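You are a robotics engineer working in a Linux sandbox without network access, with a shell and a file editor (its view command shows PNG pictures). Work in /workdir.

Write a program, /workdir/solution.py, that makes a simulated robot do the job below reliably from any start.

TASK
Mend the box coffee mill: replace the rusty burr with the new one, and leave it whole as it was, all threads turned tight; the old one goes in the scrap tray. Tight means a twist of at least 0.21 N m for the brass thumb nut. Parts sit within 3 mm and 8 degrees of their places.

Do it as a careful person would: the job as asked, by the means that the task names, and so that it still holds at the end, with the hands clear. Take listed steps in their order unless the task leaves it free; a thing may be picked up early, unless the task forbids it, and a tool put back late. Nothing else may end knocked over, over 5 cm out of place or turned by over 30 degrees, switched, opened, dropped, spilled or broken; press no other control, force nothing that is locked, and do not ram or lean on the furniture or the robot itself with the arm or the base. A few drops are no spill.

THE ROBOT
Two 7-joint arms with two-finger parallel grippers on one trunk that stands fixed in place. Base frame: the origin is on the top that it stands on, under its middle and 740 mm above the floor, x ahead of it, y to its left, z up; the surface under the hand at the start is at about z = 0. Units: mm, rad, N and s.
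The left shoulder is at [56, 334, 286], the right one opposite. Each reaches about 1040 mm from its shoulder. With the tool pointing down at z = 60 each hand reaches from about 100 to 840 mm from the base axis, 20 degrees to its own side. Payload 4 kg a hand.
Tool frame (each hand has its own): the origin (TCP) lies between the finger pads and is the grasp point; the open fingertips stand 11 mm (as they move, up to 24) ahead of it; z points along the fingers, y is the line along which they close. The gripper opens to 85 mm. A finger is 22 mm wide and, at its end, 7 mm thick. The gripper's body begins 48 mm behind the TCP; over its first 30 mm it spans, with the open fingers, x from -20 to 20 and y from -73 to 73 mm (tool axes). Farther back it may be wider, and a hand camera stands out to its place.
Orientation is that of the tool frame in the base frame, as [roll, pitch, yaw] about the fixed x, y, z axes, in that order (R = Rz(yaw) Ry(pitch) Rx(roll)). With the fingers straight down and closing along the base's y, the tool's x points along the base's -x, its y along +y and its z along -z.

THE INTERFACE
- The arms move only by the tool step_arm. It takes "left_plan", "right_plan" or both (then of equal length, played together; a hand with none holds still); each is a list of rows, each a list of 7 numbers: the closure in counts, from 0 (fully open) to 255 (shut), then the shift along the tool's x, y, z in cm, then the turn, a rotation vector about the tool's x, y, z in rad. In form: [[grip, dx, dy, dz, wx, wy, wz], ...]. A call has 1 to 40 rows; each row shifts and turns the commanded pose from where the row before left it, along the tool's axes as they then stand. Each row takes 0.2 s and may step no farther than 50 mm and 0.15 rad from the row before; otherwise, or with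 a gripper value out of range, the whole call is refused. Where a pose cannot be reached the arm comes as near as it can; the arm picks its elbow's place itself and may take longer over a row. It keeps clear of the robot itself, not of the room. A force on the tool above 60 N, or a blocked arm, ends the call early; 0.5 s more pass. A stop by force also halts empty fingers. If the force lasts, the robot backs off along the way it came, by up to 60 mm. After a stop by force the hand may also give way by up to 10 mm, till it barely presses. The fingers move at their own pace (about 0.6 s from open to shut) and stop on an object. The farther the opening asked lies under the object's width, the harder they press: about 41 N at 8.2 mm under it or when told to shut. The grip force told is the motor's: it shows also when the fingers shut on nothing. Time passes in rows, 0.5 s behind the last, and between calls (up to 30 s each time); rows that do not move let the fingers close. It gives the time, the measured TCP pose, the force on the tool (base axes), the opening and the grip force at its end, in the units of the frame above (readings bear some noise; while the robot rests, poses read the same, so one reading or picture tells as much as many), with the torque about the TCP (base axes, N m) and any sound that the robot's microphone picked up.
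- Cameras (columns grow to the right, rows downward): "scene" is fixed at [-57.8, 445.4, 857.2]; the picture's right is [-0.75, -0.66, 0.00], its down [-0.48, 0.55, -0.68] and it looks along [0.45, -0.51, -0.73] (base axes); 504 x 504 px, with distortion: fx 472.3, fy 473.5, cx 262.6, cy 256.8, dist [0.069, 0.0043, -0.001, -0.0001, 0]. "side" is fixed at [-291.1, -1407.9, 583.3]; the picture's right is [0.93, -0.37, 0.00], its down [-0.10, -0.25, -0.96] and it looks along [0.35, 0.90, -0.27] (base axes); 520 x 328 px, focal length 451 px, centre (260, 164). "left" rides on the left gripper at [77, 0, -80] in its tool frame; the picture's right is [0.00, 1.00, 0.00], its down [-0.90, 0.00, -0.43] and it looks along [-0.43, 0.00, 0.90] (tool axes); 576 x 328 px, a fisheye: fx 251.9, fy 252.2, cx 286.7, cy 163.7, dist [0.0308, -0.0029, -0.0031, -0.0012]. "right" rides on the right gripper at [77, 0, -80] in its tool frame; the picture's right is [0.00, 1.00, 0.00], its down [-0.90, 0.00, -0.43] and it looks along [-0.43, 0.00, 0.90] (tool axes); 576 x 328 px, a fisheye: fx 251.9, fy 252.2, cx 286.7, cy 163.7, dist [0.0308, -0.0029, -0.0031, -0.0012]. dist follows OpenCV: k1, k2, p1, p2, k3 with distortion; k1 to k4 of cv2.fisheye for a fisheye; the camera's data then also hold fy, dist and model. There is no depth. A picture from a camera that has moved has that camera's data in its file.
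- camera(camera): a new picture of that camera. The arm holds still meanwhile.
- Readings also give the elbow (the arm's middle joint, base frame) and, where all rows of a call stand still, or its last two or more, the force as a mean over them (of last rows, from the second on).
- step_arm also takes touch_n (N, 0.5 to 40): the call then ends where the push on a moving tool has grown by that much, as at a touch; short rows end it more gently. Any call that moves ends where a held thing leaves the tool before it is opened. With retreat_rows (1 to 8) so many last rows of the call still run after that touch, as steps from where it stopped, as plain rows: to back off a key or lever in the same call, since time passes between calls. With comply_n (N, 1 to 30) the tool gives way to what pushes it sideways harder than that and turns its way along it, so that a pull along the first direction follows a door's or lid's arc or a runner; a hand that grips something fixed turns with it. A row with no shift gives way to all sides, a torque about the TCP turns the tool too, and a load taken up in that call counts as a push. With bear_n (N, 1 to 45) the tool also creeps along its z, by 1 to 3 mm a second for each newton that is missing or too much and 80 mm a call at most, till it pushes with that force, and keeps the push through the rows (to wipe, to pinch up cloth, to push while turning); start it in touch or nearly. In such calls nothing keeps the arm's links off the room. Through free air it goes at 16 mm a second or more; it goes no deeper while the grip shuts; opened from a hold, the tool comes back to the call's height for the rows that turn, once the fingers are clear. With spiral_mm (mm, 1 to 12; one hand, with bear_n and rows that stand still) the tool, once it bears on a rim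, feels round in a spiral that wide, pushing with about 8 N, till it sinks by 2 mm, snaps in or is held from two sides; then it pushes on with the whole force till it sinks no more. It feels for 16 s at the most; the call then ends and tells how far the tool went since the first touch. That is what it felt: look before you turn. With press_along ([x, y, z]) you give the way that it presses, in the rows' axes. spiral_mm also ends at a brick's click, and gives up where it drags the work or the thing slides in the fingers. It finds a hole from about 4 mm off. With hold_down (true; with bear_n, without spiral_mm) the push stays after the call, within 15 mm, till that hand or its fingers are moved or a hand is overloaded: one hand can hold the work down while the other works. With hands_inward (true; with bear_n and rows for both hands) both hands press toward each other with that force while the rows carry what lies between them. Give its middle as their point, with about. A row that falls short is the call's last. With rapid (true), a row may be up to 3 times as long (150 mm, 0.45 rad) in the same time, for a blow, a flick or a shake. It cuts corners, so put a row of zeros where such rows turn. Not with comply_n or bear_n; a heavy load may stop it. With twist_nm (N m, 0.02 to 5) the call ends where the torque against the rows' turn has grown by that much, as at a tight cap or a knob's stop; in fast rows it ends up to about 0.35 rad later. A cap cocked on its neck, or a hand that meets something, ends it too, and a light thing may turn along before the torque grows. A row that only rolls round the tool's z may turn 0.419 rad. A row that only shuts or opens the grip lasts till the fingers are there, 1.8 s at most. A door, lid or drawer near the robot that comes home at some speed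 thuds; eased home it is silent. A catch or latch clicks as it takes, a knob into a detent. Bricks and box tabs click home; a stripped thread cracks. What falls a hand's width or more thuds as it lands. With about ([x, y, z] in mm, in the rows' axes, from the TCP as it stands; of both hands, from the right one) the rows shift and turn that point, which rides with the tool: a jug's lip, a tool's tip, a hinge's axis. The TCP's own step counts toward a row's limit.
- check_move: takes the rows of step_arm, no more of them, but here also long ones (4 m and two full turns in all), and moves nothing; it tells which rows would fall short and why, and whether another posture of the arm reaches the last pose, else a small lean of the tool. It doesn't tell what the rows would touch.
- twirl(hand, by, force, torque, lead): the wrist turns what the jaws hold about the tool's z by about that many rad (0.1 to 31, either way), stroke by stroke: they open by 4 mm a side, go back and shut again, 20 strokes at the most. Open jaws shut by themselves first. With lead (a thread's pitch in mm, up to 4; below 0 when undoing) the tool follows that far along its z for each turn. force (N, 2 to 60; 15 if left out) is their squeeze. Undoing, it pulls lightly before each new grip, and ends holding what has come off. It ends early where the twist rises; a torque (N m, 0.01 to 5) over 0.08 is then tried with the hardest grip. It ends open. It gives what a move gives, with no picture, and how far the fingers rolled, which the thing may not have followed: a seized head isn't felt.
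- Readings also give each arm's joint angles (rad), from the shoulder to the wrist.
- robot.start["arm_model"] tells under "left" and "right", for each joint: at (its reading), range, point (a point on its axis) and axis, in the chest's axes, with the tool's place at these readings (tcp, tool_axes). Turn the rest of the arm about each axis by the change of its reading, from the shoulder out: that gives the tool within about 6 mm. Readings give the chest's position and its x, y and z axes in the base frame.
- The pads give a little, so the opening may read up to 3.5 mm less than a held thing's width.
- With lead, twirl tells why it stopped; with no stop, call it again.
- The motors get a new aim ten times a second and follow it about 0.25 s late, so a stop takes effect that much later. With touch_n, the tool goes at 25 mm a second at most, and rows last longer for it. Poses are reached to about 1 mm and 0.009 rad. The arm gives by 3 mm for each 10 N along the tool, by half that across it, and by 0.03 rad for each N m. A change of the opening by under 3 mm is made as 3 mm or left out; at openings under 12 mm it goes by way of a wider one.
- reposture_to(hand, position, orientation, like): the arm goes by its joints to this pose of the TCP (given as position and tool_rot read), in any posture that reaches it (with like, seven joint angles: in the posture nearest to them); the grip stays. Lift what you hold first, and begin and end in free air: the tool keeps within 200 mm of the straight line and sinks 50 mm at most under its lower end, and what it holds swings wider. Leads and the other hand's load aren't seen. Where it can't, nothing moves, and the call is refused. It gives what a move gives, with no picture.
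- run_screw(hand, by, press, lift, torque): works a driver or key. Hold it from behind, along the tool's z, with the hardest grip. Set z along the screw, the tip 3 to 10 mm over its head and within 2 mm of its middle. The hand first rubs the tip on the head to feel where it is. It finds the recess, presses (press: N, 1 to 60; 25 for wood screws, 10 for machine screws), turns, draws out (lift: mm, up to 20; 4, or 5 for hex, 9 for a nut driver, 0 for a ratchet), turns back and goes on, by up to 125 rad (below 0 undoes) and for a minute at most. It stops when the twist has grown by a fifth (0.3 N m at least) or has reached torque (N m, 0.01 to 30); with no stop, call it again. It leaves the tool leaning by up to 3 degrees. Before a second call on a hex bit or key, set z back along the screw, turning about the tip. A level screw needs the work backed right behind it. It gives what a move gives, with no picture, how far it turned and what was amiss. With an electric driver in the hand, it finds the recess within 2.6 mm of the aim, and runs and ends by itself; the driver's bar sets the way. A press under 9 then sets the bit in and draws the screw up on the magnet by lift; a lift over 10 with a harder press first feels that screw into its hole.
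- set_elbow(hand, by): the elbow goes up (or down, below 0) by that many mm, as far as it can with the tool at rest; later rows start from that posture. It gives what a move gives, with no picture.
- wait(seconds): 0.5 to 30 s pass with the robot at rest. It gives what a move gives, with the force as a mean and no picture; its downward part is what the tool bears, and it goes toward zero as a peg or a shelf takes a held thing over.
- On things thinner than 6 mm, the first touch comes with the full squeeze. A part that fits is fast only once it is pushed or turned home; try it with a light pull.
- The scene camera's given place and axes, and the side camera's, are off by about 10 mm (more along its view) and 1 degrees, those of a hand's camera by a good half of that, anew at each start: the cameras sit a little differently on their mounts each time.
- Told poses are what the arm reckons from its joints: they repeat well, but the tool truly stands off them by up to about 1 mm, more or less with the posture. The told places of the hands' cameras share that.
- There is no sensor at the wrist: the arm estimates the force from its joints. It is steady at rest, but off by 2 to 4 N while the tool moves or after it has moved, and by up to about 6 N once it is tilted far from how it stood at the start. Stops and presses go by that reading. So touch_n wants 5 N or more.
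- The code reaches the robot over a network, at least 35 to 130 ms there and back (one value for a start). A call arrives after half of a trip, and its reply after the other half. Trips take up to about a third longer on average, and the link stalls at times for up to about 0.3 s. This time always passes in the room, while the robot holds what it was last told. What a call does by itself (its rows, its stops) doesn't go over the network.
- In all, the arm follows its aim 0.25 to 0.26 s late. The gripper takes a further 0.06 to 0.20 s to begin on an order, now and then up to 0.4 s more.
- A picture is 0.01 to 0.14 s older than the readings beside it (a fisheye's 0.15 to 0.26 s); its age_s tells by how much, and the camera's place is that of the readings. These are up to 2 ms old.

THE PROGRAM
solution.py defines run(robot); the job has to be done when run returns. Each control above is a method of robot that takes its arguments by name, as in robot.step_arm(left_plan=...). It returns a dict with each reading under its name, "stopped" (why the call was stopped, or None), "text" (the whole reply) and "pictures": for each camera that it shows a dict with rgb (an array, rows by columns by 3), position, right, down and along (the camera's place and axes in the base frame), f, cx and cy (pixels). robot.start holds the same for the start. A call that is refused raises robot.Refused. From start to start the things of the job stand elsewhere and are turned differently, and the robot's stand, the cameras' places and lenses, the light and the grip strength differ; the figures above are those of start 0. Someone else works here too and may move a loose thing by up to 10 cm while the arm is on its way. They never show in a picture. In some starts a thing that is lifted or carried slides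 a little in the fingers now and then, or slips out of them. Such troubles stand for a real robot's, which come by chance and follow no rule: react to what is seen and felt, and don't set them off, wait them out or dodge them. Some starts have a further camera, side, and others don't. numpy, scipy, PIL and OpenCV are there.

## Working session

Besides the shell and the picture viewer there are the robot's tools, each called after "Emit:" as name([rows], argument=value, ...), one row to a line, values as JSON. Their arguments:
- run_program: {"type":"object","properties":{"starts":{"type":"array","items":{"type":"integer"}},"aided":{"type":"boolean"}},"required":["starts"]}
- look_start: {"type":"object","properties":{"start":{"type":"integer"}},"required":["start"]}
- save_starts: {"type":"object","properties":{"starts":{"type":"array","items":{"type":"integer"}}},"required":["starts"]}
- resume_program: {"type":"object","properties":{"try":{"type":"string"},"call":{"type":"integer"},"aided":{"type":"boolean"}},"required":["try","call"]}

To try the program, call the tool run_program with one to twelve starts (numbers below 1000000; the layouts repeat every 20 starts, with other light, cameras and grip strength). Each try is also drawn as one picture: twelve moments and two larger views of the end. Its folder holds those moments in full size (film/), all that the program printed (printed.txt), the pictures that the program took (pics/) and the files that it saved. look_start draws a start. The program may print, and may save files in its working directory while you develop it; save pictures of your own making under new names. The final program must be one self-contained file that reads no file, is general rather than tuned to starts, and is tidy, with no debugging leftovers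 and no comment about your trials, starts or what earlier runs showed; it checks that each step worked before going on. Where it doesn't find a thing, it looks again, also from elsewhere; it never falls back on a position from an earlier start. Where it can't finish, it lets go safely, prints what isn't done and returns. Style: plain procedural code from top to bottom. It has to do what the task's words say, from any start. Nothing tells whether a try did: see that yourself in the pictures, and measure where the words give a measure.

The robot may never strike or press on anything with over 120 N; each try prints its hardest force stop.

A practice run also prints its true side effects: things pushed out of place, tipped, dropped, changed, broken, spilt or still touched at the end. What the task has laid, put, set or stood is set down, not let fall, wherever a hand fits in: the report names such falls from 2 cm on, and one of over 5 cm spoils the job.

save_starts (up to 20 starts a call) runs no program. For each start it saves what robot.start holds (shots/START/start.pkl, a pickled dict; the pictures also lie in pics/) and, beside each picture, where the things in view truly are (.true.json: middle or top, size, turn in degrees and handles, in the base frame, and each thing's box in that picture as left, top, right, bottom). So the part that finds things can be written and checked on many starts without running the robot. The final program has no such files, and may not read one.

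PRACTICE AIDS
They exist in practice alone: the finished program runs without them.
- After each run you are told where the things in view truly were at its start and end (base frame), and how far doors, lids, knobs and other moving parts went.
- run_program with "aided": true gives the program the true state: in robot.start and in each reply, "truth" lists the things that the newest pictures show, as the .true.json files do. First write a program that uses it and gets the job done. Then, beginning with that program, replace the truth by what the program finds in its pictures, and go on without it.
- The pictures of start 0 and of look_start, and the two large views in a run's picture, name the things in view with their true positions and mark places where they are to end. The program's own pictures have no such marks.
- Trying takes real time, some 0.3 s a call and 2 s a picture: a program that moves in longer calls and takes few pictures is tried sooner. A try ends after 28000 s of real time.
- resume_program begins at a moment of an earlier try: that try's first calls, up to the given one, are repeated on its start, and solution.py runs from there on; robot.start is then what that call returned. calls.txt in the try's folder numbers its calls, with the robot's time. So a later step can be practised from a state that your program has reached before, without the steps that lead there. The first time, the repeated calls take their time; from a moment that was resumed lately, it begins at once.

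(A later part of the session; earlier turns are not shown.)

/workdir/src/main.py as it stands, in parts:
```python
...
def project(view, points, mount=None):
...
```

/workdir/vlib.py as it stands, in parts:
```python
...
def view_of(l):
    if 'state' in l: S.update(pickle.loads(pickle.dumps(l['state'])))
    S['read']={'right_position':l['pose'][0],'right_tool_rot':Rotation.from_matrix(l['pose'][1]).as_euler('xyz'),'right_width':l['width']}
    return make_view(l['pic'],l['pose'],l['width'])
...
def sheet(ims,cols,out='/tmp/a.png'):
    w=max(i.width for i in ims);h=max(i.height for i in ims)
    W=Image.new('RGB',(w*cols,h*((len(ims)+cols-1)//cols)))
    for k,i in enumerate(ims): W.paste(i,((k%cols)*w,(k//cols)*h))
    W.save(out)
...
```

Emit:
run_program(starts=[0,1,2,6,8,9,10,11,13,18], aided=true)

```text
start 0: the program ran to its end; ended at 316 s after 173 calls; force stops 0; side effects: none; picture: runs/019_start0/film.png
truly, at the start (base frame, mm): new burr middle [254.0, -111.0, 20.0], turned -8.0 degrees; grinding ring middle [315.0, 130.0, 79.0], turned -90.0 degrees; brass hopper middle [315.0, 130.0, 110.0], turned -90.0 degrees; spacer sleeve middle [315.0, 130.0, 118.0], turned -90.0 degrees; crank handle middle [315.0, 116.0, 149.0], turned -90.0 degrees; brass thumb nut middle [315.0, 130.0, 157.0], turned -90.0 degrees; rusty burr middle [315.0, 130.0, 78.0], turned -90.0 degrees; scrap tray inside top [355.0, -200.0, 12.0], turned -90.0 degrees; scrap tray middle [355.0, -200.0, 20.0], turned -90.0 degrees; box coffee mill leaflet middle [606.0, 127.0, 133.0], turned -89.0 degrees; box mill body middle [315.0, 130.0, 84.0], turned -90.0 degrees; box mill drawer middle [308.0, 130.0, 31.0], slid to 0.0 (shut 0.0, open 60.0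); green board middle [335.0, 130.0, 4.0], turned -90.0 degrees; blue napkin middle [334.0, -421.0, 25.0], its own corners [[350.0, -389.0, 1.0], [444.0, -429.0, 1.0], [366.0, -370.0, 36.0], [214.0, -402.0, 30.0]], 18% lying open
truly, at the end (base frame, mm): new burr middle [254.0, -111.0, 20.0], turned -9.0 degrees; grinding ring middle [316.0, 130.0, 79.0], turned -89.0 degrees; brass hopper middle [316.0, 129.0, 110.0], turned -89.0 degrees; spacer sleeve middle [317.0, 130.0, 118.0], turned -96.0 degrees; crank handle middle [200.0, 28.0, 19.0], turned 49.0 degrees; brass thumb nut middle [298.0, 128.0, 113.0], turned -88.0 degrees; rusty burr middle [316.0, 130.0, 78.0], turned -89.0 degrees; scrap tray inside top [355.0, -200.0, 12.0], turned -90.0 degrees; box mill body middle [316.0, 129.0, 84.0], turned -89.0 degrees; box mill drawer middle [309.0, 129.0, 31.0], slid to 0.0 (shut 0.0, open 60.0); green board middle [335.0, 130.0, 4.0], turned -90.0 degrees; box coffee mill leaflet middle [606.0, 127.0, 133.0], turned -89.0 degrees; scrap tray middle [355.0, -200.0, 20.0], turned -90.0 degrees
truly, parts that move: box mill drawer slides from 0 (shut) to 60 (open) mm: 0 at the start, 0 to 0 on the way, 0 at the end
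[18|4] > seek tray
[24|5] > untwist 
nut r=25 [-17.  -7. 113.] tilt 92 seen
crank r=19 [-118. -101.   19.] tilt 90 seen
Traceback (most recent call last):
  File "solution.py", line 1376, in run
    try: _run(robot)
         ~~~~^^^^^^^
  File "solution.py", line 1395, in experiment
    if S['held']!=name: pick_up(name)
                        ~~~~~~~^^^^^^
  File "solution.py", line 1345, in g
    try: r=f(*a,**k)
           ~^^^^^^^^
  File "solution.py", line 1029, in pick_up
    raise Stuck(f'the {name} could not be taken')
<run_path>.Stuck: the sleeve could not be taken
[316|25] end real 818

start 1: the program ran to its end; ended at 187 s after 87 calls; force stops 0; side effects: none; picture: runs/019_start1/film.png
truly, at the start (base frame, mm): new burr middle [208.0, -63.0, 20.0], turned 28.0 degrees; grinding ring middle [265.0, 180.0, 79.0], turned -90.0 degrees; brass hopper middle [265.0, 180.0, 110.0], turned -90.0 degrees; spacer sleeve middle [265.0, 180.0, 118.0], turned -90.0 degrees; crank handle middle [265.0, 166.0, 149.0], turned -90.0 degrees; brass thumb nut middle [265.0, 180.0, 157.0], turned -90.0 degrees; scrap tray inside top [305.0, -150.0, 12.0], turned -90.0 degrees; scrap tray middle [305.0, -150.0, 20.0], turned -90.0 degrees; box coffee mill leaflet middle [559.0, 199.0, 133.0], turned -90.0 degrees; box mill body middle [265.0, 180.0, 84.0], turned -90.0 degrees; box mill drawer middle [258.0, 180.0, 31.0], slid to 0.0 (shut 0.0, open 60.0); green board middle [285.0, 180.0, 4.0], turned -90.0 degrees; instant coffee jar lid middle [870.0, 370.0, 256.0], turned 180.0 degrees
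truly, at the end (base frame, mm): new burr middle [208.0, -63.0, 20.0], turned 28.0 degrees; grinding ring middle [265.0, 179.0, 79.0], turned -89.0 degrees; brass hopper middle [265.0, 179.0, 110.0], turned -89.0 degrees; spacer sleeve middle [265.0, 179.0, 118.0], turned -87.0 degrees; crank handle middle [288.0, 154.0, 118.0], turned -70.0 degrees; brass thumb nut middle [250.0, 167.0, 114.0], turned -49.0 degrees; scrap tray inside top [305.0, -150.0, 12.0], turned -90.0 degrees; box mill body middle [265.0, 179.0, 84.0], turned -89.0 degrees; box mill drawer middle [258.0, 179.0, 31.0], slid to 0.0 (shut 0.0, open 60.0); green board middle [285.0, 180.0, 4.0], turned -90.0 degrees; box coffee mill leaflet middle [559.0, 199.0, 133.0], turned -90.0 degrees; scrap tray middle [305.0, -150.0, 20.0], turned -90.0 degrees
truly, parts that move: box mill drawer slides from 0 (shut) to 60 (open) mm: 0 at the start, 0 to 0 on the way, 0 at the end
[18|4] > untwist 
nut r=26 [-17. -10. 114.] tilt 92 seen
crank r=12 [ 23. -24. 118.] tilt 151 seen
[187|12] end real 490

start 2: the program ran to its end; ended at 315 s after 171 calls; force stops 0; side effects: none; picture: runs/019_start2/film.png
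truly, at the start (base frame, mm): new burr middle [269.0, 14.0, 20.0], turned 86.0 degrees; grinding ring middle [315.0, 130.0, 79.0], turned -90.0 degrees; brass hopper middle [315.0, 130.0, 110.0], turned -90.0 degrees; spacer sleeve middle [315.0, 130.0, 118.0], turned -90.0 degrees; crank handle middle [315.0, 116.0, 149.0], turned -90.0 degrees; brass thumb nut middle [315.0, 130.0, 157.0], turned -90.0 degrees; scrap tray inside top [273.0, -176.0, 12.0], turned -171.0 degrees; box mill body middle [315.0, 130.0, 84.0], turned -90.0 degrees; scrap tray middle [273.0, -176.0, 20.0], turned -171.0 degrees; box mill drawer middle [308.0, 130.0, 31.0], slid to 0.0 (shut 0.0, open 60.0); green board middle [335.0, 130.0, 4.0], turned -90.0 degrees; box coffee mill leaflet middle [610.0, 118.0, 133.0], turned -90.0 degrees
truly, at the end (base frame, mm): new burr middle [269.0, 14.0, 20.0], turned 86.0 degrees; grinding ring middle [315.0, 130.0, 79.0], turned -90.0 degrees; brass hopper middle [315.0, 130.0, 110.0], turned -90.0 degrees; spacer sleeve middle [314.0, 130.0, 118.0], turned -56.0 degrees; crank handle middle [229.0, 81.0, 19.0], turned -46.0 degrees; brass thumb nut middle [333.0, 128.0, 113.0], turned 73.0 degrees; rusty burr middle [315.0, 130.0, 78.0], turned -90.0 degrees; scrap tray inside top [273.0, -176.0, 12.0], turned -171.0 degrees; box mill body middle [315.0, 130.0, 84.0], turned -90.0 degrees; box mill drawer middle [308.0, 130.0, 31.0], slid to 0.0 (shut 0.0, open 60.0); green board middle [335.0, 130.0, 4.0], turned -90.0 degrees; box coffee mill leaflet middle [610.0, 118.0, 133.0], turned -90.0 degrees; scrap tray middle [273.0, -176.0, 20.0], turned -171.0 degrees
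truly, parts that move: box mill drawer slides from 0 (shut) to 60 (open) mm: 0 at the start, 0 to 0 on the way, 0 at the end
[20|4] > untwist 
nut r=9 [ 18.  -7. 113.] tilt 90 seen
crank r=39 [-87. -49.  19.] tilt 90 seen
Traceback (most recent call last):
  File "solution.py", line 1376, in run
    try: _run(robot)
         ~~~~^^^^^^^
  File "solution.py", line 1395, in experiment
    if S['held']!=name: pick_up(name)
                        ~~~~~~~^^^^^^
  File "solution.py", line 1345, in g
    try: r=f(*a,**k)
           ~^^^^^^^^
  File "solution.py", line 1029, in pick_up
    raise Stuck(f'the {name} could not be taken')
<run_path>.Stuck: the sleeve could not be taken
[315|24] end real 799

start 6: the program ran to its end; ended at 324 s after 147 calls; force stops 0; side effects: mill burr old was dropped, not set down; mill nut was dropped, not set down; mill crank was dropped, not set down; mill hopper was dropped, not set down; picture: runs/019_start6/film.png
truly, at the start (base frame, mm): new burr middle [206.0, -70.0, 20.0], turned 160.0 degrees; grinding ring middle [265.0, 180.0, 79.0], turned -90.0 degrees; brass hopper middle [265.0, 180.0, 110.0], turned -90.0 degrees; spacer sleeve middle [265.0, 180.0, 118.0], turned -90.0 degrees; crank handle middle [265.0, 166.0, 149.0], turned -90.0 degrees; brass thumb nut middle [265.0, 180.0, 157.0], turned -90.0 degrees; scrap tray inside top [305.0, -150.0, 12.0], turned -90.0 degrees; scrap tray middle [305.0, -150.0, 20.0], turned -90.0 degrees; box coffee mill leaflet middle [558.0, 231.0, 133.0], turned -90.0 degrees; box mill body middle [265.0, 180.0, 84.0], turned -90.0 degrees; box mill drawer middle [258.0, 180.0, 31.0], slid to 0.0 (shut 0.0, open 60.0); green board middle [285.0, 180.0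, 4.0], turned -90.0 degrees
truly, at the end (base frame, mm): new burr middle [206.0, -70.0, 20.0], turned 160.0 degrees; grinding ring middle [379.0, 120.0, 21.0], turned -81.0 degrees; brass hopper middle [304.0, 71.0, 26.0], turned 120.0 degrees; spacer sleeve middle [244.0, 101.0, 22.0], turned 46.0 degrees; crank handle middle [385.0, 184.0, 19.0], turned -49.0 degrees; brass thumb nut middle [234.0, -54.0, 22.0], turned 85.0 degrees; rusty burr middle [283.0, 167.0, 78.0], turned -90.0 degrees; scrap tray inside top [305.0, -150.0, 12.0], turned -90.0 degrees; box mill body middle [265.0, 180.0, 84.0], turned -90.0 degrees; box mill drawer middle [258.0, 180.0, 31.0], slid to 0.0 (shut 0.0, open 60.0); green board middle [285.0, 180.0, 4.0], turned -90.0 degrees; box coffee mill leaflet middle [558.0, 231.0, 133.0], turned -90.0 degrees; scrap tray middle [305.0, -150.0, 20.0], turned -90.0 degrees
truly, parts that move: box mill drawer slides from 0 (shut) to 60 (open) mm: 0 at the start, 0 to 0 on the way, 0 at the end
[19|4] > untwist 
nut r=51 [ -31. -234.   22.] tilt 90 seen
crank r=37 [103.  -1.  19.] tilt 90 seen
[210|13] NOTE ['heard: thud'] [272.6, 127.7, 213.9] 84.3 [-1.6, -0.2, -1.9]
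sleeve r=54 [ 10. -73.  24.] tilt 119 seen
hopper r=25 [  38. -109.   26.] tilt 180 seen
[277|21] NOTE ['heard: thud'] [297.2, 139.4, 202.2] 84.9 [-0.2, -1.3, -1.3]
ring r=47 [114. -61.  21.] tilt 180 seen
[312|25] NOTE ['heard: thud'] [289.3, 160.3, 206.0] 84.3 [-0.3, -1.5, -0.4]
old burr r=24 [ 18. -14.  78.] tilt 0 seen
[324|28] end real 753

start 8: the program ran to its end; ended at 229 s after 91 calls; force stops 0; side effects: none; picture: runs/019_start8/film.png
truly, at the start (base frame, mm): new burr middle [253.0, 19.0, 20.0], turned -29.0 degrees; grinding ring middle [315.0, 130.0, 79.0], turned -90.0 degrees; brass hopper middle [315.0, 130.0, 110.0], turned -90.0 degrees; spacer sleeve middle [315.0, 130.0, 118.0], turned -90.0 degrees; crank handle middle [315.0, 116.0, 149.0], turned -90.0 degrees; brass thumb nut middle [315.0, 130.0, 157.0], turned -90.0 degrees; rusty burr middle [315.0, 130.0, 78.0], turned -90.0 degrees; scrap tray inside top [317.0, -91.0, 12.0], turned 28.0 degrees; scrap tray middle [317.0, -91.0, 20.0], turned 28.0 degrees; box mill body middle [315.0, 130.0, 84.0], turned -90.0 degrees; box coffee mill leaflet middle [600.0, 130.0, 133.0], turned -90.0 degrees; box mill drawer middle [308.0, 130.0, 31.0], slid to 0.0 (shut 0.0, open 60.0); green board middle [335.0, 130.0, 4.0], turned -90.0 degrees; instant coffee jar lid middle [920.0, 320.0, 256.0], turned 180.0 degrees; instant coffee jar middle [920.0, 320.0, 190.0], turned 180.0 degrees
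truly, at the end (base frame, mm): new burr middle [253.0, 19.0, 20.0], turned -29.0 degrees; grinding ring middle [315.0, 129.0, 79.0], turned -89.0 degrees; brass hopper middle [315.0, 129.0, 110.0], turned -89.0 degrees; spacer sleeve middle [315.0, 129.0, 118.0], turned -89.0 degrees; crank handle middle [315.0, 115.0, 148.0], turned -89.0 degrees; brass thumb nut middle [317.0, 95.0, 145.0], turned 4.0 degrees; rusty burr middle [315.0, 129.0, 78.0], turned -89.0 degrees; scrap tray inside top [317.0, -91.0, 12.0], turned 28.0 degrees; box mill body middle [315.0, 129.0, 84.0], turned -89.0 degrees; box mill drawer middle [308.0, 129.0, 31.0], slid to 0.0 (shut 0.0, open 60.0); green board middle [335.0, 130.0, 4.0], turned -90.0 degrees; box coffee mill leaflet middle [600.0, 130.0, 133.0], turned -90.0 degrees
truly, parts that move: box mill drawer slides from 0 (shut) to 60 (open) mm: 0 at the start, 0 to 0 on the way, 0 at the end
[19|4] > untwist 
nut r=31 [  1. -34. 145.] tilt 4 seen
[165|9] > hunt crank
[217|15] NOTE ['right hand out of reach, approached as far as the arm can: row 16 (row 16: joint 4, 6 at its end (1 is at the shoulder); short by 2.0 mm and 0.105 rad)'] 
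[220|15] NOTE ['right hand out of reach, approached as far as the arm can: row 8 (row 8: joint 4, 6 at its end (1 is at the shoulder); short by 2.0 mm and 0.105 rad)'] [3
[220|15] > untwist 
[221|15] NOTE ['right hand out of reach, approached as far as the arm can: row 1 (row 1: joint 4, 6 at its end (1 is at the shoulder); short by 9.0 mm and 0.017 rad)'] [3
[229|15] NOTE ['right hand out of reach, approached as far as the arm can: row 13 (row 13: joint 6 at its end (1 is at the shoulder); short by 19.0 mm and 0.087 rad)'] [3
Traceback (most recent call last):
  File "solution.py", line 1376, in run
    try: _run(robot)
         ~~~~^^^^^^^
  File "solution.py", line 1395, in experiment
    if S['held']!=name: pick_up(name)
                        ~~~~~~~^^^^^^
  File "solution.py", line 1345, in g
    try: r=f(*a,**k)
           ~^^^^^^^^
  File "solution.py", line 1012, in pick_up
    if not approach(name):
           ~~~~~~~~^^^^^^
  File "solution.py", line 1345, in g
    try: r=f(*a,**k)
           ~^^^^^^^^
  File "solution.py", line 993, in approach
    hunt(name)
    ~~~~^^^^^^
  File "solution.py", line 1345, in g
    try: r=f(*a,**k)
           ~^^^^^^^^
  File "solution.py", line 794, in hunt
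    score, pose = recognise(look_down_on(point, 190), name, (point, axes), 35)
                            ~~~~~~~~~~~~^^^^^^^^^^^^
  File "solution.py", line 626, in look_down_on
    travel(*tool_at(spot, yaw, 25, CAMERA))
    ~~~~~~^^^^^^^^^^^^^^^^^^^^^^^^^^^^^^^^^
  File "solution.py", line 1345, in g
    try: r=f(*a,**k)
           ~^^^^^^^^
  File "solution.py", line 572, in travel
    raise Stuck(f'the way to {position.round()} is barred')
<run_path>.Stuck: the way to [354. 243.  85.] is barred
[229|15] end real 605

start 9: the program ran to its end; ended at 329 s after 171 calls; force stops 0; side effects: none; picture: runs/019_start9/film.png
truly, at the start (base frame, mm): new burr middle [191.0, 29.0, 20.0], turned -14.0 degrees; grinding ring middle [265.0, 180.0, 79.0], turned -90.0 degrees; brass hopper middle [265.0, 180.0, 110.0], turned -90.0 degrees; spacer sleeve middle [265.0, 180.0, 118.0], turned -90.0 degrees; crank handle middle [265.0, 166.0, 149.0], turned -90.0 degrees; brass thumb nut middle [265.0, 180.0, 157.0], turned -90.0 degrees; scrap tray inside top [305.0, -150.0, 12.0], turned -90.0 degrees; box coffee mill leaflet middle [557.0, 175.0, 133.0], turned -88.0 degrees; scrap tray middle [305.0, -150.0, 20.0], turned -90.0 degrees; box mill body middle [265.0, 180.0, 84.0], turned -90.0 degrees; box mill drawer middle [258.0, 180.0, 31.0], slid to 0.0 (shut 0.0, open 60.0); green board middle [285.0, 180.0, 4.0], turned -90.0 degrees; instant coffee jar lid middle [870.0, 370.0, 256.0], turned 180.0 degrees
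truly, at the end (base frame, mm): new burr middle [191.0, 29.0, 20.0], turned -14.0 degrees; grinding ring middle [266.0, 180.0, 79.0], turned -89.0 degrees; brass hopper middle [266.0, 179.0, 111.0], turned -89.0 degrees; spacer sleeve middle [267.0, 180.0, 120.0], turned -82.0 degrees; crank handle middle [148.0, 88.0, 19.0], turned 2.0 degrees; brass thumb nut middle [249.0, 165.0, 118.0], turned 59.0 degrees; rusty burr middle [266.0, 180.0, 78.0], turned -89.0 degrees; scrap tray inside top [305.0, -150.0, 12.0], turned -90.0 degrees; box mill body middle [267.0, 180.0, 84.0], turned -89.0 degrees; box mill drawer middle [260.0, 180.0, 31.0], slid to 0.0 (shut 0.0, open 60.0); green board middle [285.0, 180.0, 4.0], turned -90.0 degrees; box coffee mill leaflet middle [557.0, 175.0, 133.0], turned -88.0 degrees; scrap tray middle [305.0, -150.0, 20.0], turned -90.0 degrees
truly, parts that move: box mill drawer slides from 0 (shut) to 60 (open) mm: 0 at the start, 0 to 0 on the way, 0 at the end
[19|4] > untwist 
nut r=24 [-20. -17. 136.] tilt 71 seen
crank r=8 [-119.  -92.   19.] tilt 90 seen
Traceback (most recent call last):
  File "solution.py", line 1376, in run
    try: _run(robot)
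         ~~~~^^^^^^^
  File "solution.py", line 1395, in experiment
    if S['held']!=name: pick_up(name)
                        ~~~~~~~^^^^^^
  File "solution.py", line 1345, in g
    try: r=f(*a,**k)
           ~^^^^^^^^
  File "solution.py", line 1029, in pick_up
    raise Stuck(f'the {name} could not be taken')
<run_path>.Stuck: the sleeve could not be taken
[329|24] end real 852

start 10: the program ran to its end; ended at 358 s after 165 calls; force stops 0; side effects: mill burr old was dropped, not set down; picture: runs/019_start10/film.png
truly, at the start (base frame, mm): new burr middle [195.0, -30.0, 20.0], turned 23.0 degrees; grinding ring middle [265.0, 130.0, 79.0], turned -90.0 degrees; brass hopper middle [265.0, 130.0, 110.0], turned -90.0 degrees; spacer sleeve middle [265.0, 130.0, 118.0], turned -90.0 degrees; crank handle middle [265.0, 116.0, 149.0], turned -90.0 degrees; brass thumb nut middle [265.0, 130.0, 157.0], turned -90.0 degrees; scrap tray inside top [227.0, -138.0, 12.0], turned -95.0 degrees; box coffee mill leaflet middle [550.0, 130.0, 133.0], turned -90.0 degrees; instant coffee jar lid middle [870.0, 320.0, 256.0], turned 180.0 degrees; box mill body middle [265.0, 130.0, 84.0], turned -90.0 degrees; scrap tray middle [227.0, -138.0, 20.0], turned -95.0 degrees; box mill drawer middle [258.0, 130.0, 31.0], slid to 0.0 (shut 0.0, open 60.0); instant coffee jar middle [870.0, 320.0, 190.0], turned 180.0 degrees; frappe glass middle [880.0, 490.0, 208.0], turned 38.0 degrees; green board middle [285.0, 130.0, 4.0], turned -90.0 degrees
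truly, at the end (base frame, mm): new burr middle [183.0, -49.0, 20.0], turned 12.0 degrees; grinding ring middle [293.0, 9.0, 29.0], turned 86.0 degrees; brass hopper middle [216.0, -3.0, 26.0], turned -13.0 degrees; spacer sleeve middle [268.0, -37.0, 18.0], turned -8.0 degrees; crank handle middle [313.0, 11.0, 23.0], turned -113.0 degrees; brass thumb nut middle [229.0, 9.0, 22.0], turned 65.0 degrees; rusty burr middle [190.0, 68.0, 25.0], turned -144.0 degrees; scrap tray inside top [227.0, -138.0, 12.0], turned -95.0 degrees; box mill body middle [266.0, 130.0, 84.0], turned -89.0 degrees; box mill drawer middle [259.0, 130.0, 31.0], slid to 0.0 (shut 0.0, open 60.0); green board middle [285.0, 130.0, 4.0], turned -90.0 degrees; box coffee mill leaflet middle [550.0, 130.0, 133.0], turned -90.0 degrees; scrap tray middle [227.0, -138.0, 20.0], turned -95.0 degrees
truly, parts that move: box mill drawer slides from 0 (shut) to 60 (open) mm: 0 at the start, 0 to 0 on the way, 0 at the end
[18|4] > untwist 
nut r=18 [-20. -18. 136.] tilt 58 seen
crank r=5 [ 15. -91.  53.] tilt 36 seen
sleeve r=44 [  -2. -129.   18.] tilt 90 seen
[275|17] NOTE ['heard: thud'] [273.2, 86.2, 208.3] 85.2 [0.6, -0.3, 0.2]
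hopper r=45 [ -44. -125.   27.] tilt 179 seen
[310|21] NOTE ['heard: thud'] [254.1, 86.9, 203.7] 84.8 [0.6, 0.0, 0.4]
ring r=43 [  26. -122.   29.] tilt 18 seen
old burr r=7 [-77. -63.  25.] tilt 20 seen
[358|28] end real 918

start 11: the program ran to its end; ended at 361 s after 187 calls; force stops 0; side effects: none; picture: runs/019_start11/film.png
truly, at the start (base frame, mm): new burr middle [202.0, -157.0, 20.0], turned -64.0 degrees; grinding ring middle [265.0, 30.0, 79.0], turned -90.0 degrees; brass hopper middle [265.0, 30.0, 110.0], turned -90.0 degrees; spacer sleeve middle [265.0, 30.0, 118.0], turned -90.0 degrees; crank handle middle [265.0, 16.0, 149.0], turned -90.0 degrees; brass thumb nut middle [265.0, 30.0, 157.0], turned -90.0 degrees; rusty burr middle [265.0, 30.0, 78.0], turned -90.0 degrees; scrap tray inside top [222.0, -272.0, 12.0], turned 92.0 degrees; box coffee mill leaflet middle [559.0, 50.0, 133.0], turned -90.0 degrees; box mill body middle [265.0, 30.0, 84.0], turned -90.0 degrees; box mill drawer middle [258.0, 30.0, 31.0], slid to 0.0 (shut 0.0, open 60.0); green board middle [285.0, 30.0, 4.0], turned -90.0 degrees; blue napkin middle [284.0, -521.0, 25.0], its own corners [[300.0, -489.0, 1.0], [394.0, -529.0, 1.0], [316.0, -470.0, 36.0], [164.0, -502.0, 30.0]], 18% lying open
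truly, at the end (base frame, mm): new burr middle [202.0, -157.0, 20.0], turned -64.0 degrees; grinding ring middle [264.0, 32.0, 79.0], turned -76.0 degrees; brass hopper middle [263.0, 32.0, 110.0], turned -76.0 degrees; spacer sleeve middle [264.0, 32.0, 118.0], turned -82.0 degrees; crank handle middle [210.0, -96.0, 19.0], turned 44.0 degrees; brass thumb nut middle [246.0, 26.0, 113.0], turned -67.0 degrees; rusty burr middle [264.0, 32.0, 78.0], turned -76.0 degrees; scrap tray inside top [222.0, -272.0, 12.0], turned 92.0 degrees; box mill body middle [264.0, 32.0, 84.0], turned -76.0 degrees; box mill drawer middle [257.0, 30.0, 31.0], slid to 0.0 (shut 0.0, open 60.0); green board middle [285.0, 30.0, 4.0], turned -90.0 degrees; box coffee mill leaflet middle [559.0, 50.0, 133.0], turned -90.0 degrees; scrap tray middle [222.0, -272.0, 20.0], turned 92.0 degrees
truly, parts that move: box mill drawer slides from 0 (shut) to 60 (open) mm: 0 at the start, 0 to 0 on the way, 0 at the end
[8|-1] NOTE ['right hand out of reach, approached as far as the arm can: row 10 (row 10: joint 6, 7 at its end (1 is at the shoulder); short by 8.0 mm and 0.017 rad)'] [3
[10|-1] NOTE ['right hand out of reach, approached as far as the arm can: row 7 (row 7: joint 6, 7 at its end (1 is at the shoulder); short by 21.0 mm and 0.017 rad)'] [3
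[10|-1] > untwist 
[11|-1] NOTE ['right hand out of reach, approached as far as the arm can: row 1 (row 1: joint 6, 7 at its end (1 is at the shoulder); short by 10.0 mm and 0.017 rad)'] [3
[41|4] > untwist 
nut r=31 [-17.  -8. 114.] tilt 91 seen
[202|9] > seek mill
crank r=42 [ -54. -129.   19.] tilt 90 seen
Traceback (most recent call last):
  File "solution.py", line 1376, in run
    try: _run(robot)
         ~~~~^^^^^^^
  File "solution.py", line 1395, in experiment
    if S['held']!=name: pick_up(name)
                        ~~~~~~~^^^^^^
  File "solution.py", line 1345, in g
    try: r=f(*a,**k)
           ~^^^^^^^^
  File "solution.py", line 1029, in pick_up
    raise Stuck(f'the {name} could not be taken')
<run_path>.Stuck: the sleeve could not be taken
[361|26] end real 965

start 13: the program ran to its end; ended at 317 s after 171 calls; force stops 0; side effects: none; picture: runs/019_start13/film.png
truly, at the start (base frame, mm): new burr middle [195.0, -47.0, 20.0], turned -174.0 degrees; grinding ring middle [265.0, 130.0, 79.0], turned -90.0 degrees; brass hopper middle [265.0, 130.0, 110.0], turned -90.0 degrees; spacer sleeve middle [265.0, 130.0, 118.0], turned -90.0 degrees; crank handle middle [265.0, 116.0, 149.0], turned -90.0 degrees; brass thumb nut middle [265.0, 130.0, 157.0], turned -90.0 degrees; rusty burr middle [265.0, 130.0, 78.0], turned -90.0 degrees; scrap tray inside top [305.0, -200.0, 12.0], turned -90.0 degrees; box coffee mill leaflet middle [550.0, 130.0, 133.0], turned -90.0 degrees; box mill body middle [265.0, 130.0, 84.0], turned -90.0 degrees; box mill drawer middle [258.0, 130.0, 31.0], slid to 0.0 (shut 0.0, open 60.0); scrap tray middle [305.0, -200.0, 20.0], turned -90.0 degrees; green board middle [285.0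, 130.0, 4.0], turned -90.0 degrees
truly, at the end (base frame, mm): new burr middle [195.0, -47.0, 20.0], turned -174.0 degrees; grinding ring middle [266.0, 130.0, 79.0], turned -88.0 degrees; brass hopper middle [267.0, 130.0, 110.0], turned -89.0 degrees; spacer sleeve middle [266.0, 130.0, 118.0], turned -70.0 degrees; crank handle middle [431.0, 110.0, 19.0], turned -97.0 degrees; brass thumb nut middle [283.0, 122.0, 113.0], turned 67.0 degrees; rusty burr middle [266.0, 130.0, 78.0], turned -88.0 degrees; scrap tray inside top [305.0, -200.0, 12.0], turned -90.0 degrees; box mill body middle [266.0, 130.0, 84.0], turned -88.0 degrees; box mill drawer middle [259.0, 130.0, 31.0], slid to 0.0 (shut 0.0, open 60.0); green board middle [285.0, 130.0, 4.0], turned -90.0 degrees; box coffee mill leaflet middle [550.0, 130.0, 133.0], turned -90.0 degrees; scrap tray middle [305.0, -200.0, 20.0], turned -90.0 degrees
truly, parts that move: box mill drawer slides from 0 (shut) to 60 (open) mm: 0 at the start, 0 to 0 on the way, 0 at the end
[20|4] > untwist 
nut r=29 [ 17. -10. 114.] tilt 93 seen
crank r=39 [165. -19.  19.] tilt 88 seen
Traceback (most recent call last):
  File "solution.py", line 1376, in run
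    try: _run(robot)
         ~~~~^^^^^^^
  File "solution.py", line 1395, in experiment
    if S['held']!=name: pick_up(name)
                        ~~~~~~~^^^^^^
  File "solution.py", line 1345, in g
    try: r=f(*a,**k)
           ~^^^^^^^^
  File "solution.py", line 1029, in pick_up
    raise Stuck(f'the {name} could not be taken')
<run_path>.Stuck: the sleeve could not be taken
[317|24] end real 835

start 18: the program ran to its end; ended at 316 s after 173 calls; force stops 0; side effects: none; picture: runs/019_start18/film.png
truly, at the start (base frame, mm): new burr middle [243.0, -157.0, 20.0], turned 136.0 degrees; grinding ring middle [315.0, 130.0, 79.0], turned -90.0 degrees; brass hopper middle [315.0, 130.0, 110.0], turned -90.0 degrees; spacer sleeve middle [315.0, 130.0, 118.0], turned -90.0 degrees; crank handle middle [315.0, 116.0, 149.0], turned -90.0 degrees; brass thumb nut middle [315.0, 130.0, 157.0], turned -90.0 degrees; scrap tray inside top [355.0, -200.0, 12.0], turned -90.0 degrees; box mill body middle [315.0, 130.0, 84.0], turned -90.0 degrees; box coffee mill leaflet middle [608.0, 146.0, 133.0], turned -91.0 degrees; box mill drawer middle [308.0, 130.0, 31.0], slid to 0.0 (shut 0.0, open 60.0); green board middle [335.0, 130.0, 4.0], turned -90.0 degrees; scrap tray middle [355.0, -200.0, 20.0], turned -90.0 degrees
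truly, at the end (base frame, mm): new burr middle [243.0, -157.0, 20.0], turned 136.0 degrees; grinding ring middle [316.0, 130.0, 79.0], turned -90.0 degrees; brass hopper middle [316.0, 129.0, 111.0], turned -90.0 degrees; spacer sleeve middle [315.0, 130.0, 120.0], turned -58.0 degrees; crank handle middle [375.0, 26.0, 19.0], turned 166.0 degrees; brass thumb nut middle [337.0, 125.0, 116.0], turned -14.0 degrees; rusty burr middle [316.0, 130.0, 78.0], turned -89.0 degrees; scrap tray inside top [355.0, -200.0, 12.0], turned -90.0 degrees; box mill body middle [315.0, 130.0, 84.0], turned -89.0 degrees; box mill drawer middle [308.0, 129.0, 31.0], slid to 0.0 (shut 0.0, open 60.0); green board middle [335.0, 130.0, 4.0], turned -90.0 degrees; box coffee mill leaflet middle [608.0, 146.0, 133.0], turned -91.0 degrees; scrap tray middle [355.0, -200.0, 20.0], turned -90.0 degrees
truly, parts that move: box mill drawer slides from 0 (shut) to 60 (open) mm: 0 at the start, 0 to 0 on the way, 0 at the end
[20|4] > seek tray
[27|5] > untwist 
nut r=27 [ 24. -13. 136.] tilt 55 seen
crank r=15 [  59. -103.   19.] tilt 90 seen
Traceback (most recent call last):
  File "solution.py", line 1376, in run
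    try: _run(robot)
         ~~~~^^^^^^^
  File "solution.py", line 1395, in experiment
    if S['held']!=name: pick_up(name)
                        ~~~~~~~^^^^^^
  File "solution.py", line 1345, in g
    try: r=f(*a,**k)
           ~^^^^^^^^
  File "solution.py", line 1029, in pick_up
    raise Stuck(f'the {name} could not be taken')
<run_path>.Stuck: the sleeve could not be taken
[316|25] end real 818
```

```bash
cd /workdir; grep -h untwisted runs/019*/trace.txt | cut -c1-120; echo; head -22 runs/019_start11/trace.txt | cut -c1-190; grep -E "check_mill|seek|seize|roll  -" runs/019_start11/trace.txt | head -16| cut -c1-150; echo; grep -E "travel|NOTE|untw" runs/019_start8/trace.txt | tail -16 | cut -c1-200; grep -B1 -A3 "seek tray" runs/019_start{0,18}/trace.txt | cut -c1-150
cat > t8.py <<'E'
exec(open('vlib.py').read())
ims=[]
for f in sorted(glob.glob('runs/019*')):
    L=pickle.load(open(f+'/log.pkl','rb'))
    idx=[i for i,l in enumerate(L) if l['tag']=='drop nut']
    if f[-1] in '0891' and len(ims)<18:
      for i in idx:
        l=L[i]; v=view_of(l); u=project(v,np.array(l['truth']['brass thumb nut']['centre']))
        im=Image.fromarray(l['pic']['rgb']).crop((u[0]-70,u[1]-60,u[0]+70,u[1]+60)).resize((310,266),Image.BICUBIC); ImageDraw.Draw(im).text((2,2),f[9:]+' %d'%i,fill=(255,0,255)); ims.append(im)
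sheet(ims,6)
E
python t8.py
```

```text
[33|5] untwisted [310.2 -19.6 360. ] -90.22 [ 0.9  0.2  0.   1.5 -0.   1.5  0.7]
[29|4] untwisted [310.  -20.7 360.4] -90.27 [ 0.9  0.2  0.   1.5 -0.   1.5  0.7]
[29|4] untwisted [309.6 -19.8 360. ] -90.1 [ 0.9  0.2 -0.   1.5  0.   1.5  0.7]
[52|4] untwisted [310.1 -19.7 359.9] -90.33 [ 0.9  0.2 -0.   1.5  0.   1.5  0.7]
[30|4] untwisted [310.4 -20.3 360.2] -90.22 [ 0.9  0.2 -0.   1.5  0.   1.5  0.7]
[35|5] untwisted [310.1 -20.  360.3] -89.99 [ 0.9  0.2  0.   1.5 -0.   1.5  0.7]
[31|4] untwisted [310.  -19.8 359.8] -90.1 [ 0.9  0.2  0.   1.5 -0.   1.5  0.7]
[30|4] untwisted [310.3 -20.3 359.4] -90.1 [ 0.9  0.2 -0.   1.5  0.   1.5  0.7]
[30|4] untwisted [310.  -20.4 360.1] -89.99 [ 0.9  0.2 -0.   1.5 -0.   1.5  0.7]
[30|4] untwisted [309.9 -19.7 360.1] -89.93 [ 0.9  0.2  0.   1.5 -0.   1.5  0.7]

[6|-1] > survey 
[8|-1] NOTE ['right hand out of reach, approached as far as the arm can: row 10 (row 10: joint 6, 7 at its end (1 is at the shoulder); short by 8.0 mm and 0.017 rad)'] [376.5, -109.7, 323.7]
[10|-1] NOTE ['right hand out of reach, approached as far as the arm can: row 7 (row 7: joint 6, 7 at its end (1 is at the shoulder); short by 21.0 mm and 0.017 rad)'] [351.6, -49.7, 323.6] 
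[10|-1] > untwist 
[11|-1] NOTE ['right hand out of reach, approached as far as the arm can: row 1 (row 1: joint 6, 7 at its end (1 is at the shoulder); short by 10.0 mm and 0.017 rad)'] [352.0, -52.0, 330.3] 
[26|-1] travel  [344.7 -29.3 315. ] -15 25 J [ 0.5  0.5 -0.1  1.3 -0.3  1.6  2.3]
[30|0] travel  [260.5 -46.  245. ] 0 0 J [ 0.7  0.2 -0.2  1.9  0.   1.1  2.1]
[34|1] travel  [260.5  24.  215. ] -90 40 J [ 0.5  0.2 -0.2  2.3 -1.3  0.5  2. ]
[37|2] travel  [260.5  34.  225. ] -90 0 J [ 1.1  0.3  0.1  1.7 -0.   1.1  0.5]
[41|3] travel  [260.5  34.  215. ] -180 0 J [ 1.4  0.4  0.4  1.8 -0.2  1.1 -0.9]
[41|4] check_on_shaft crank True 0.67 err [-0.1  1.1  0. ] tilt 0/0 h -90/-90
[41|4] calibrate  True [2.1 4.4 2.4] [-0.6 -5.8  0.3] err [-0.1  1.1  0. ] tilt 0/0 h -0/-90
[41|4] spot_tray  True err [0.1 2.1 0. ] tilt 0/0 h 90/92
[41|4] strangers  [[200.0, -158.0]]
[41|4] recognise new burr 0.61 err [0.1 1.9 0. ] tilt 0/0 h 0/-64
[41|4] > untwist 
[52|4] untwisted [310.1 -19.7 359.9] -90.33 [ 0.9  0.2 -0.   1.5  0.   1.5  0.7]
[52|4] > unscrew_nut 
[60|4] travel  [264.9  31.1 211. ] -310 0 J [ 1.7  0.4  0.9  1.8 -0.4  1.1 -2.9]
[60|5] check_mill  True 0.67 err [-0.7  1.2  0. ] tilt 0/0 h 0/-90
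[65|5] bear  -3.5 0.0 [4.0, -1.2, -6.1]
[70|5] roll  -5.6 True z 149.8 [0.4, -3.7, -7.9] [-0.28, 0.0, -0.01] 1.32
[60|5] check_mill  True 0.67 err [-0.7  1.2  0. ] tilt 0/0 h 0/-90
[70|5] roll  -5.6 True z 149.8 [0.4, -3.7, -7.9] [-0.28, 0.0, -0.01] 1.32
[85|5] roll  -5.6 True z 151.1 [-0.4, 1.4, -10.7] [0.09, -0.13, 0.01] 1.36
[101|5] roll  -5.6 True z 152.2 [-2.3, 2.5, -7.6] [-0.19, 0.16, 0.04] 1.38
[116|5] roll  -5.6 True z 153.4 [-2.9, -0.9, -7.5] [-0.01, 0.33, -0.02] 1.26
[132|5] roll  -5.6 True z 153.6 [-0.6, -1.5, -5.5] [-0.16, 0.08, 0.0] 1.26
[147|5] roll  -5.6 True z 154.9 [3.3, 2.0, -8.5] [0.04, 0.18, 0.08] 1.29
[163|5] roll  -5.6 True z 159.4 [-1.2, 0.1, 2.6] [0.03, 0.22, 0.04] 1.31
[178|5] roll  -5.6 True z 159.1 [0.7, -1.4, -1.4] [0.25, 0.18, 0.12] 1.27
[202|9] > seek mill
[205|10] check_mill  False 0.64 err [-1.  1.  0.] tilt 0/0 h 14/-76
[209|11] check_mill  True 0.68 err [-0.4  0.7  0. ] tilt 0/0 h 14/-76
[215|11] seize crank True 22.1 37.7 [0.0, -0.4, 0.7] yaw -76
[239|15] check_mill  True 0.76 err [-1.   0.2  0. ] tilt 0/0 h 14/-76
[250|16] check_mill  True 0.76 err [-0.6  0.5  0. ] tilt 0/0 h 14/-76
[260|17] check_mill  True 0.76 err [-0.5  0.4  0. ] tilt 0/0 h 14/-76

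[155|6] travel  [316.3 129.  220. ] -130 0 J [ 0.7  0.7 -0.7  1.3  0.4  1.3 -0.5]
[159|7] travel  [316.3 129.  220. ] -240 0 J [ 0.9  0.6 -0.2  1.3  0.1  1.2 -2.2]
[165|8] travel  [316.3 129.  193.5] -90 0 J [ 0.6  0.8 -0.9  1.4  0.6  1.3  0.1]
[173|9] travel  [315.7 128.  215. ] -90 0 J [ 0.6  0.7 -0.9  1.3  0.6  1.3  0.1]
[182|10] travel  [315.7  92.  315. ] -90 25 J [ 0.   0.5 -1.2  1.7  0.3  0.9  0.3]
[186|11] travel  [328.5   1.7  85. ] -75 25 J [-0.   0.8 -0.9  2.1  0.6  0.4  0.6]
[195|12] travel  [ 296.  -129.6   85. ] -75 25 J [-0.5  0.7 -1.1  2.4  0.6  0.3  0.8]
[202|13] travel  [ 313.9 -146.7   85. ] -75 25 J [-0.6  0.8 -1.1  2.3  0.6  0.4  0.9]
[212|14] travel  [344.8 -29.3 315. ] -15 25 J [-0.1  0.9 -1.5  1.3  0.5  1.7  1.5]
[217|15] NOTE ['right hand out of reach, approached as far as the arm can: row 16 (row 16: joint 4, 6 at its end (1 is at the shoulder); short by 2.0 mm and 0.105 rad)'] [353.4, 240.8, 312.0] 84.9 [0.
[220|15] NOTE ['right hand out of reach, approached as far as the arm can: row 8 (row 8: joint 4, 6 at its end (1 is at the shoulder); short by 2.0 mm and 0.105 rad)'] [353.6, 241.4, 311.1] 84.9 [0.0,
[220|15] > untwist 
[221|15] NOTE ['right hand out of reach, approached as far as the arm can: row 1 (row 1: joint 4, 6 at its end (1 is at the shoulder); short by 9.0 mm and 0.017 rad)'] [352.9, 241.7, 316.7] 84.9 [-0.9
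[229|15] NOTE ['right hand out of reach, approached as far as the arm can: row 13 (row 13: joint 6 at its end (1 is at the shoulder); short by 19.0 mm and 0.087 rad)'] [350.2, 225.9, 360.0] 84.9 [0.4,
    travel(*tool_at(spot, yaw, 25, CAMERA))
  File "solution.py", line 572, in travel
runs/019_start0/trace.txt-[18|4] spot_tray  False 
runs/019_start0/trace.txt:[18|4] > seek tray
runs/019_start0/trace.txt-[24|4] travel  [274. -20. 315.] -180 25 J [ 1.7  0.1  0.4  1.9  0.4  1.1 -1.5]
runs/019_start0/trace.txt-[24|5] spot_tray  True err [-0.5 -0.3  0. ] tilt 0/0 h 90/-90
runs/019_start0/trace.txt-[24|5] strangers  [[254.0, -113.0]]
--
runs/019_start18/trace.txt-[20|4] spot_tray  False 
runs/019_start18/trace.txt:[20|4] > seek tray
runs/019_start18/trace.txt-[27|4] travel  [274. -20. 315.] -180 25 J [ 2.3  0.1  1.   1.9  0.4  1.1 -1.4]
runs/019_start18/trace.txt-[27|5] spot_tray  True err [-0.9 -1.5  0. ] tilt 0/0 h 90/-90
runs/019_start18/trace.txt-[27|5] strangers  [[242.0, -160.0]]
```

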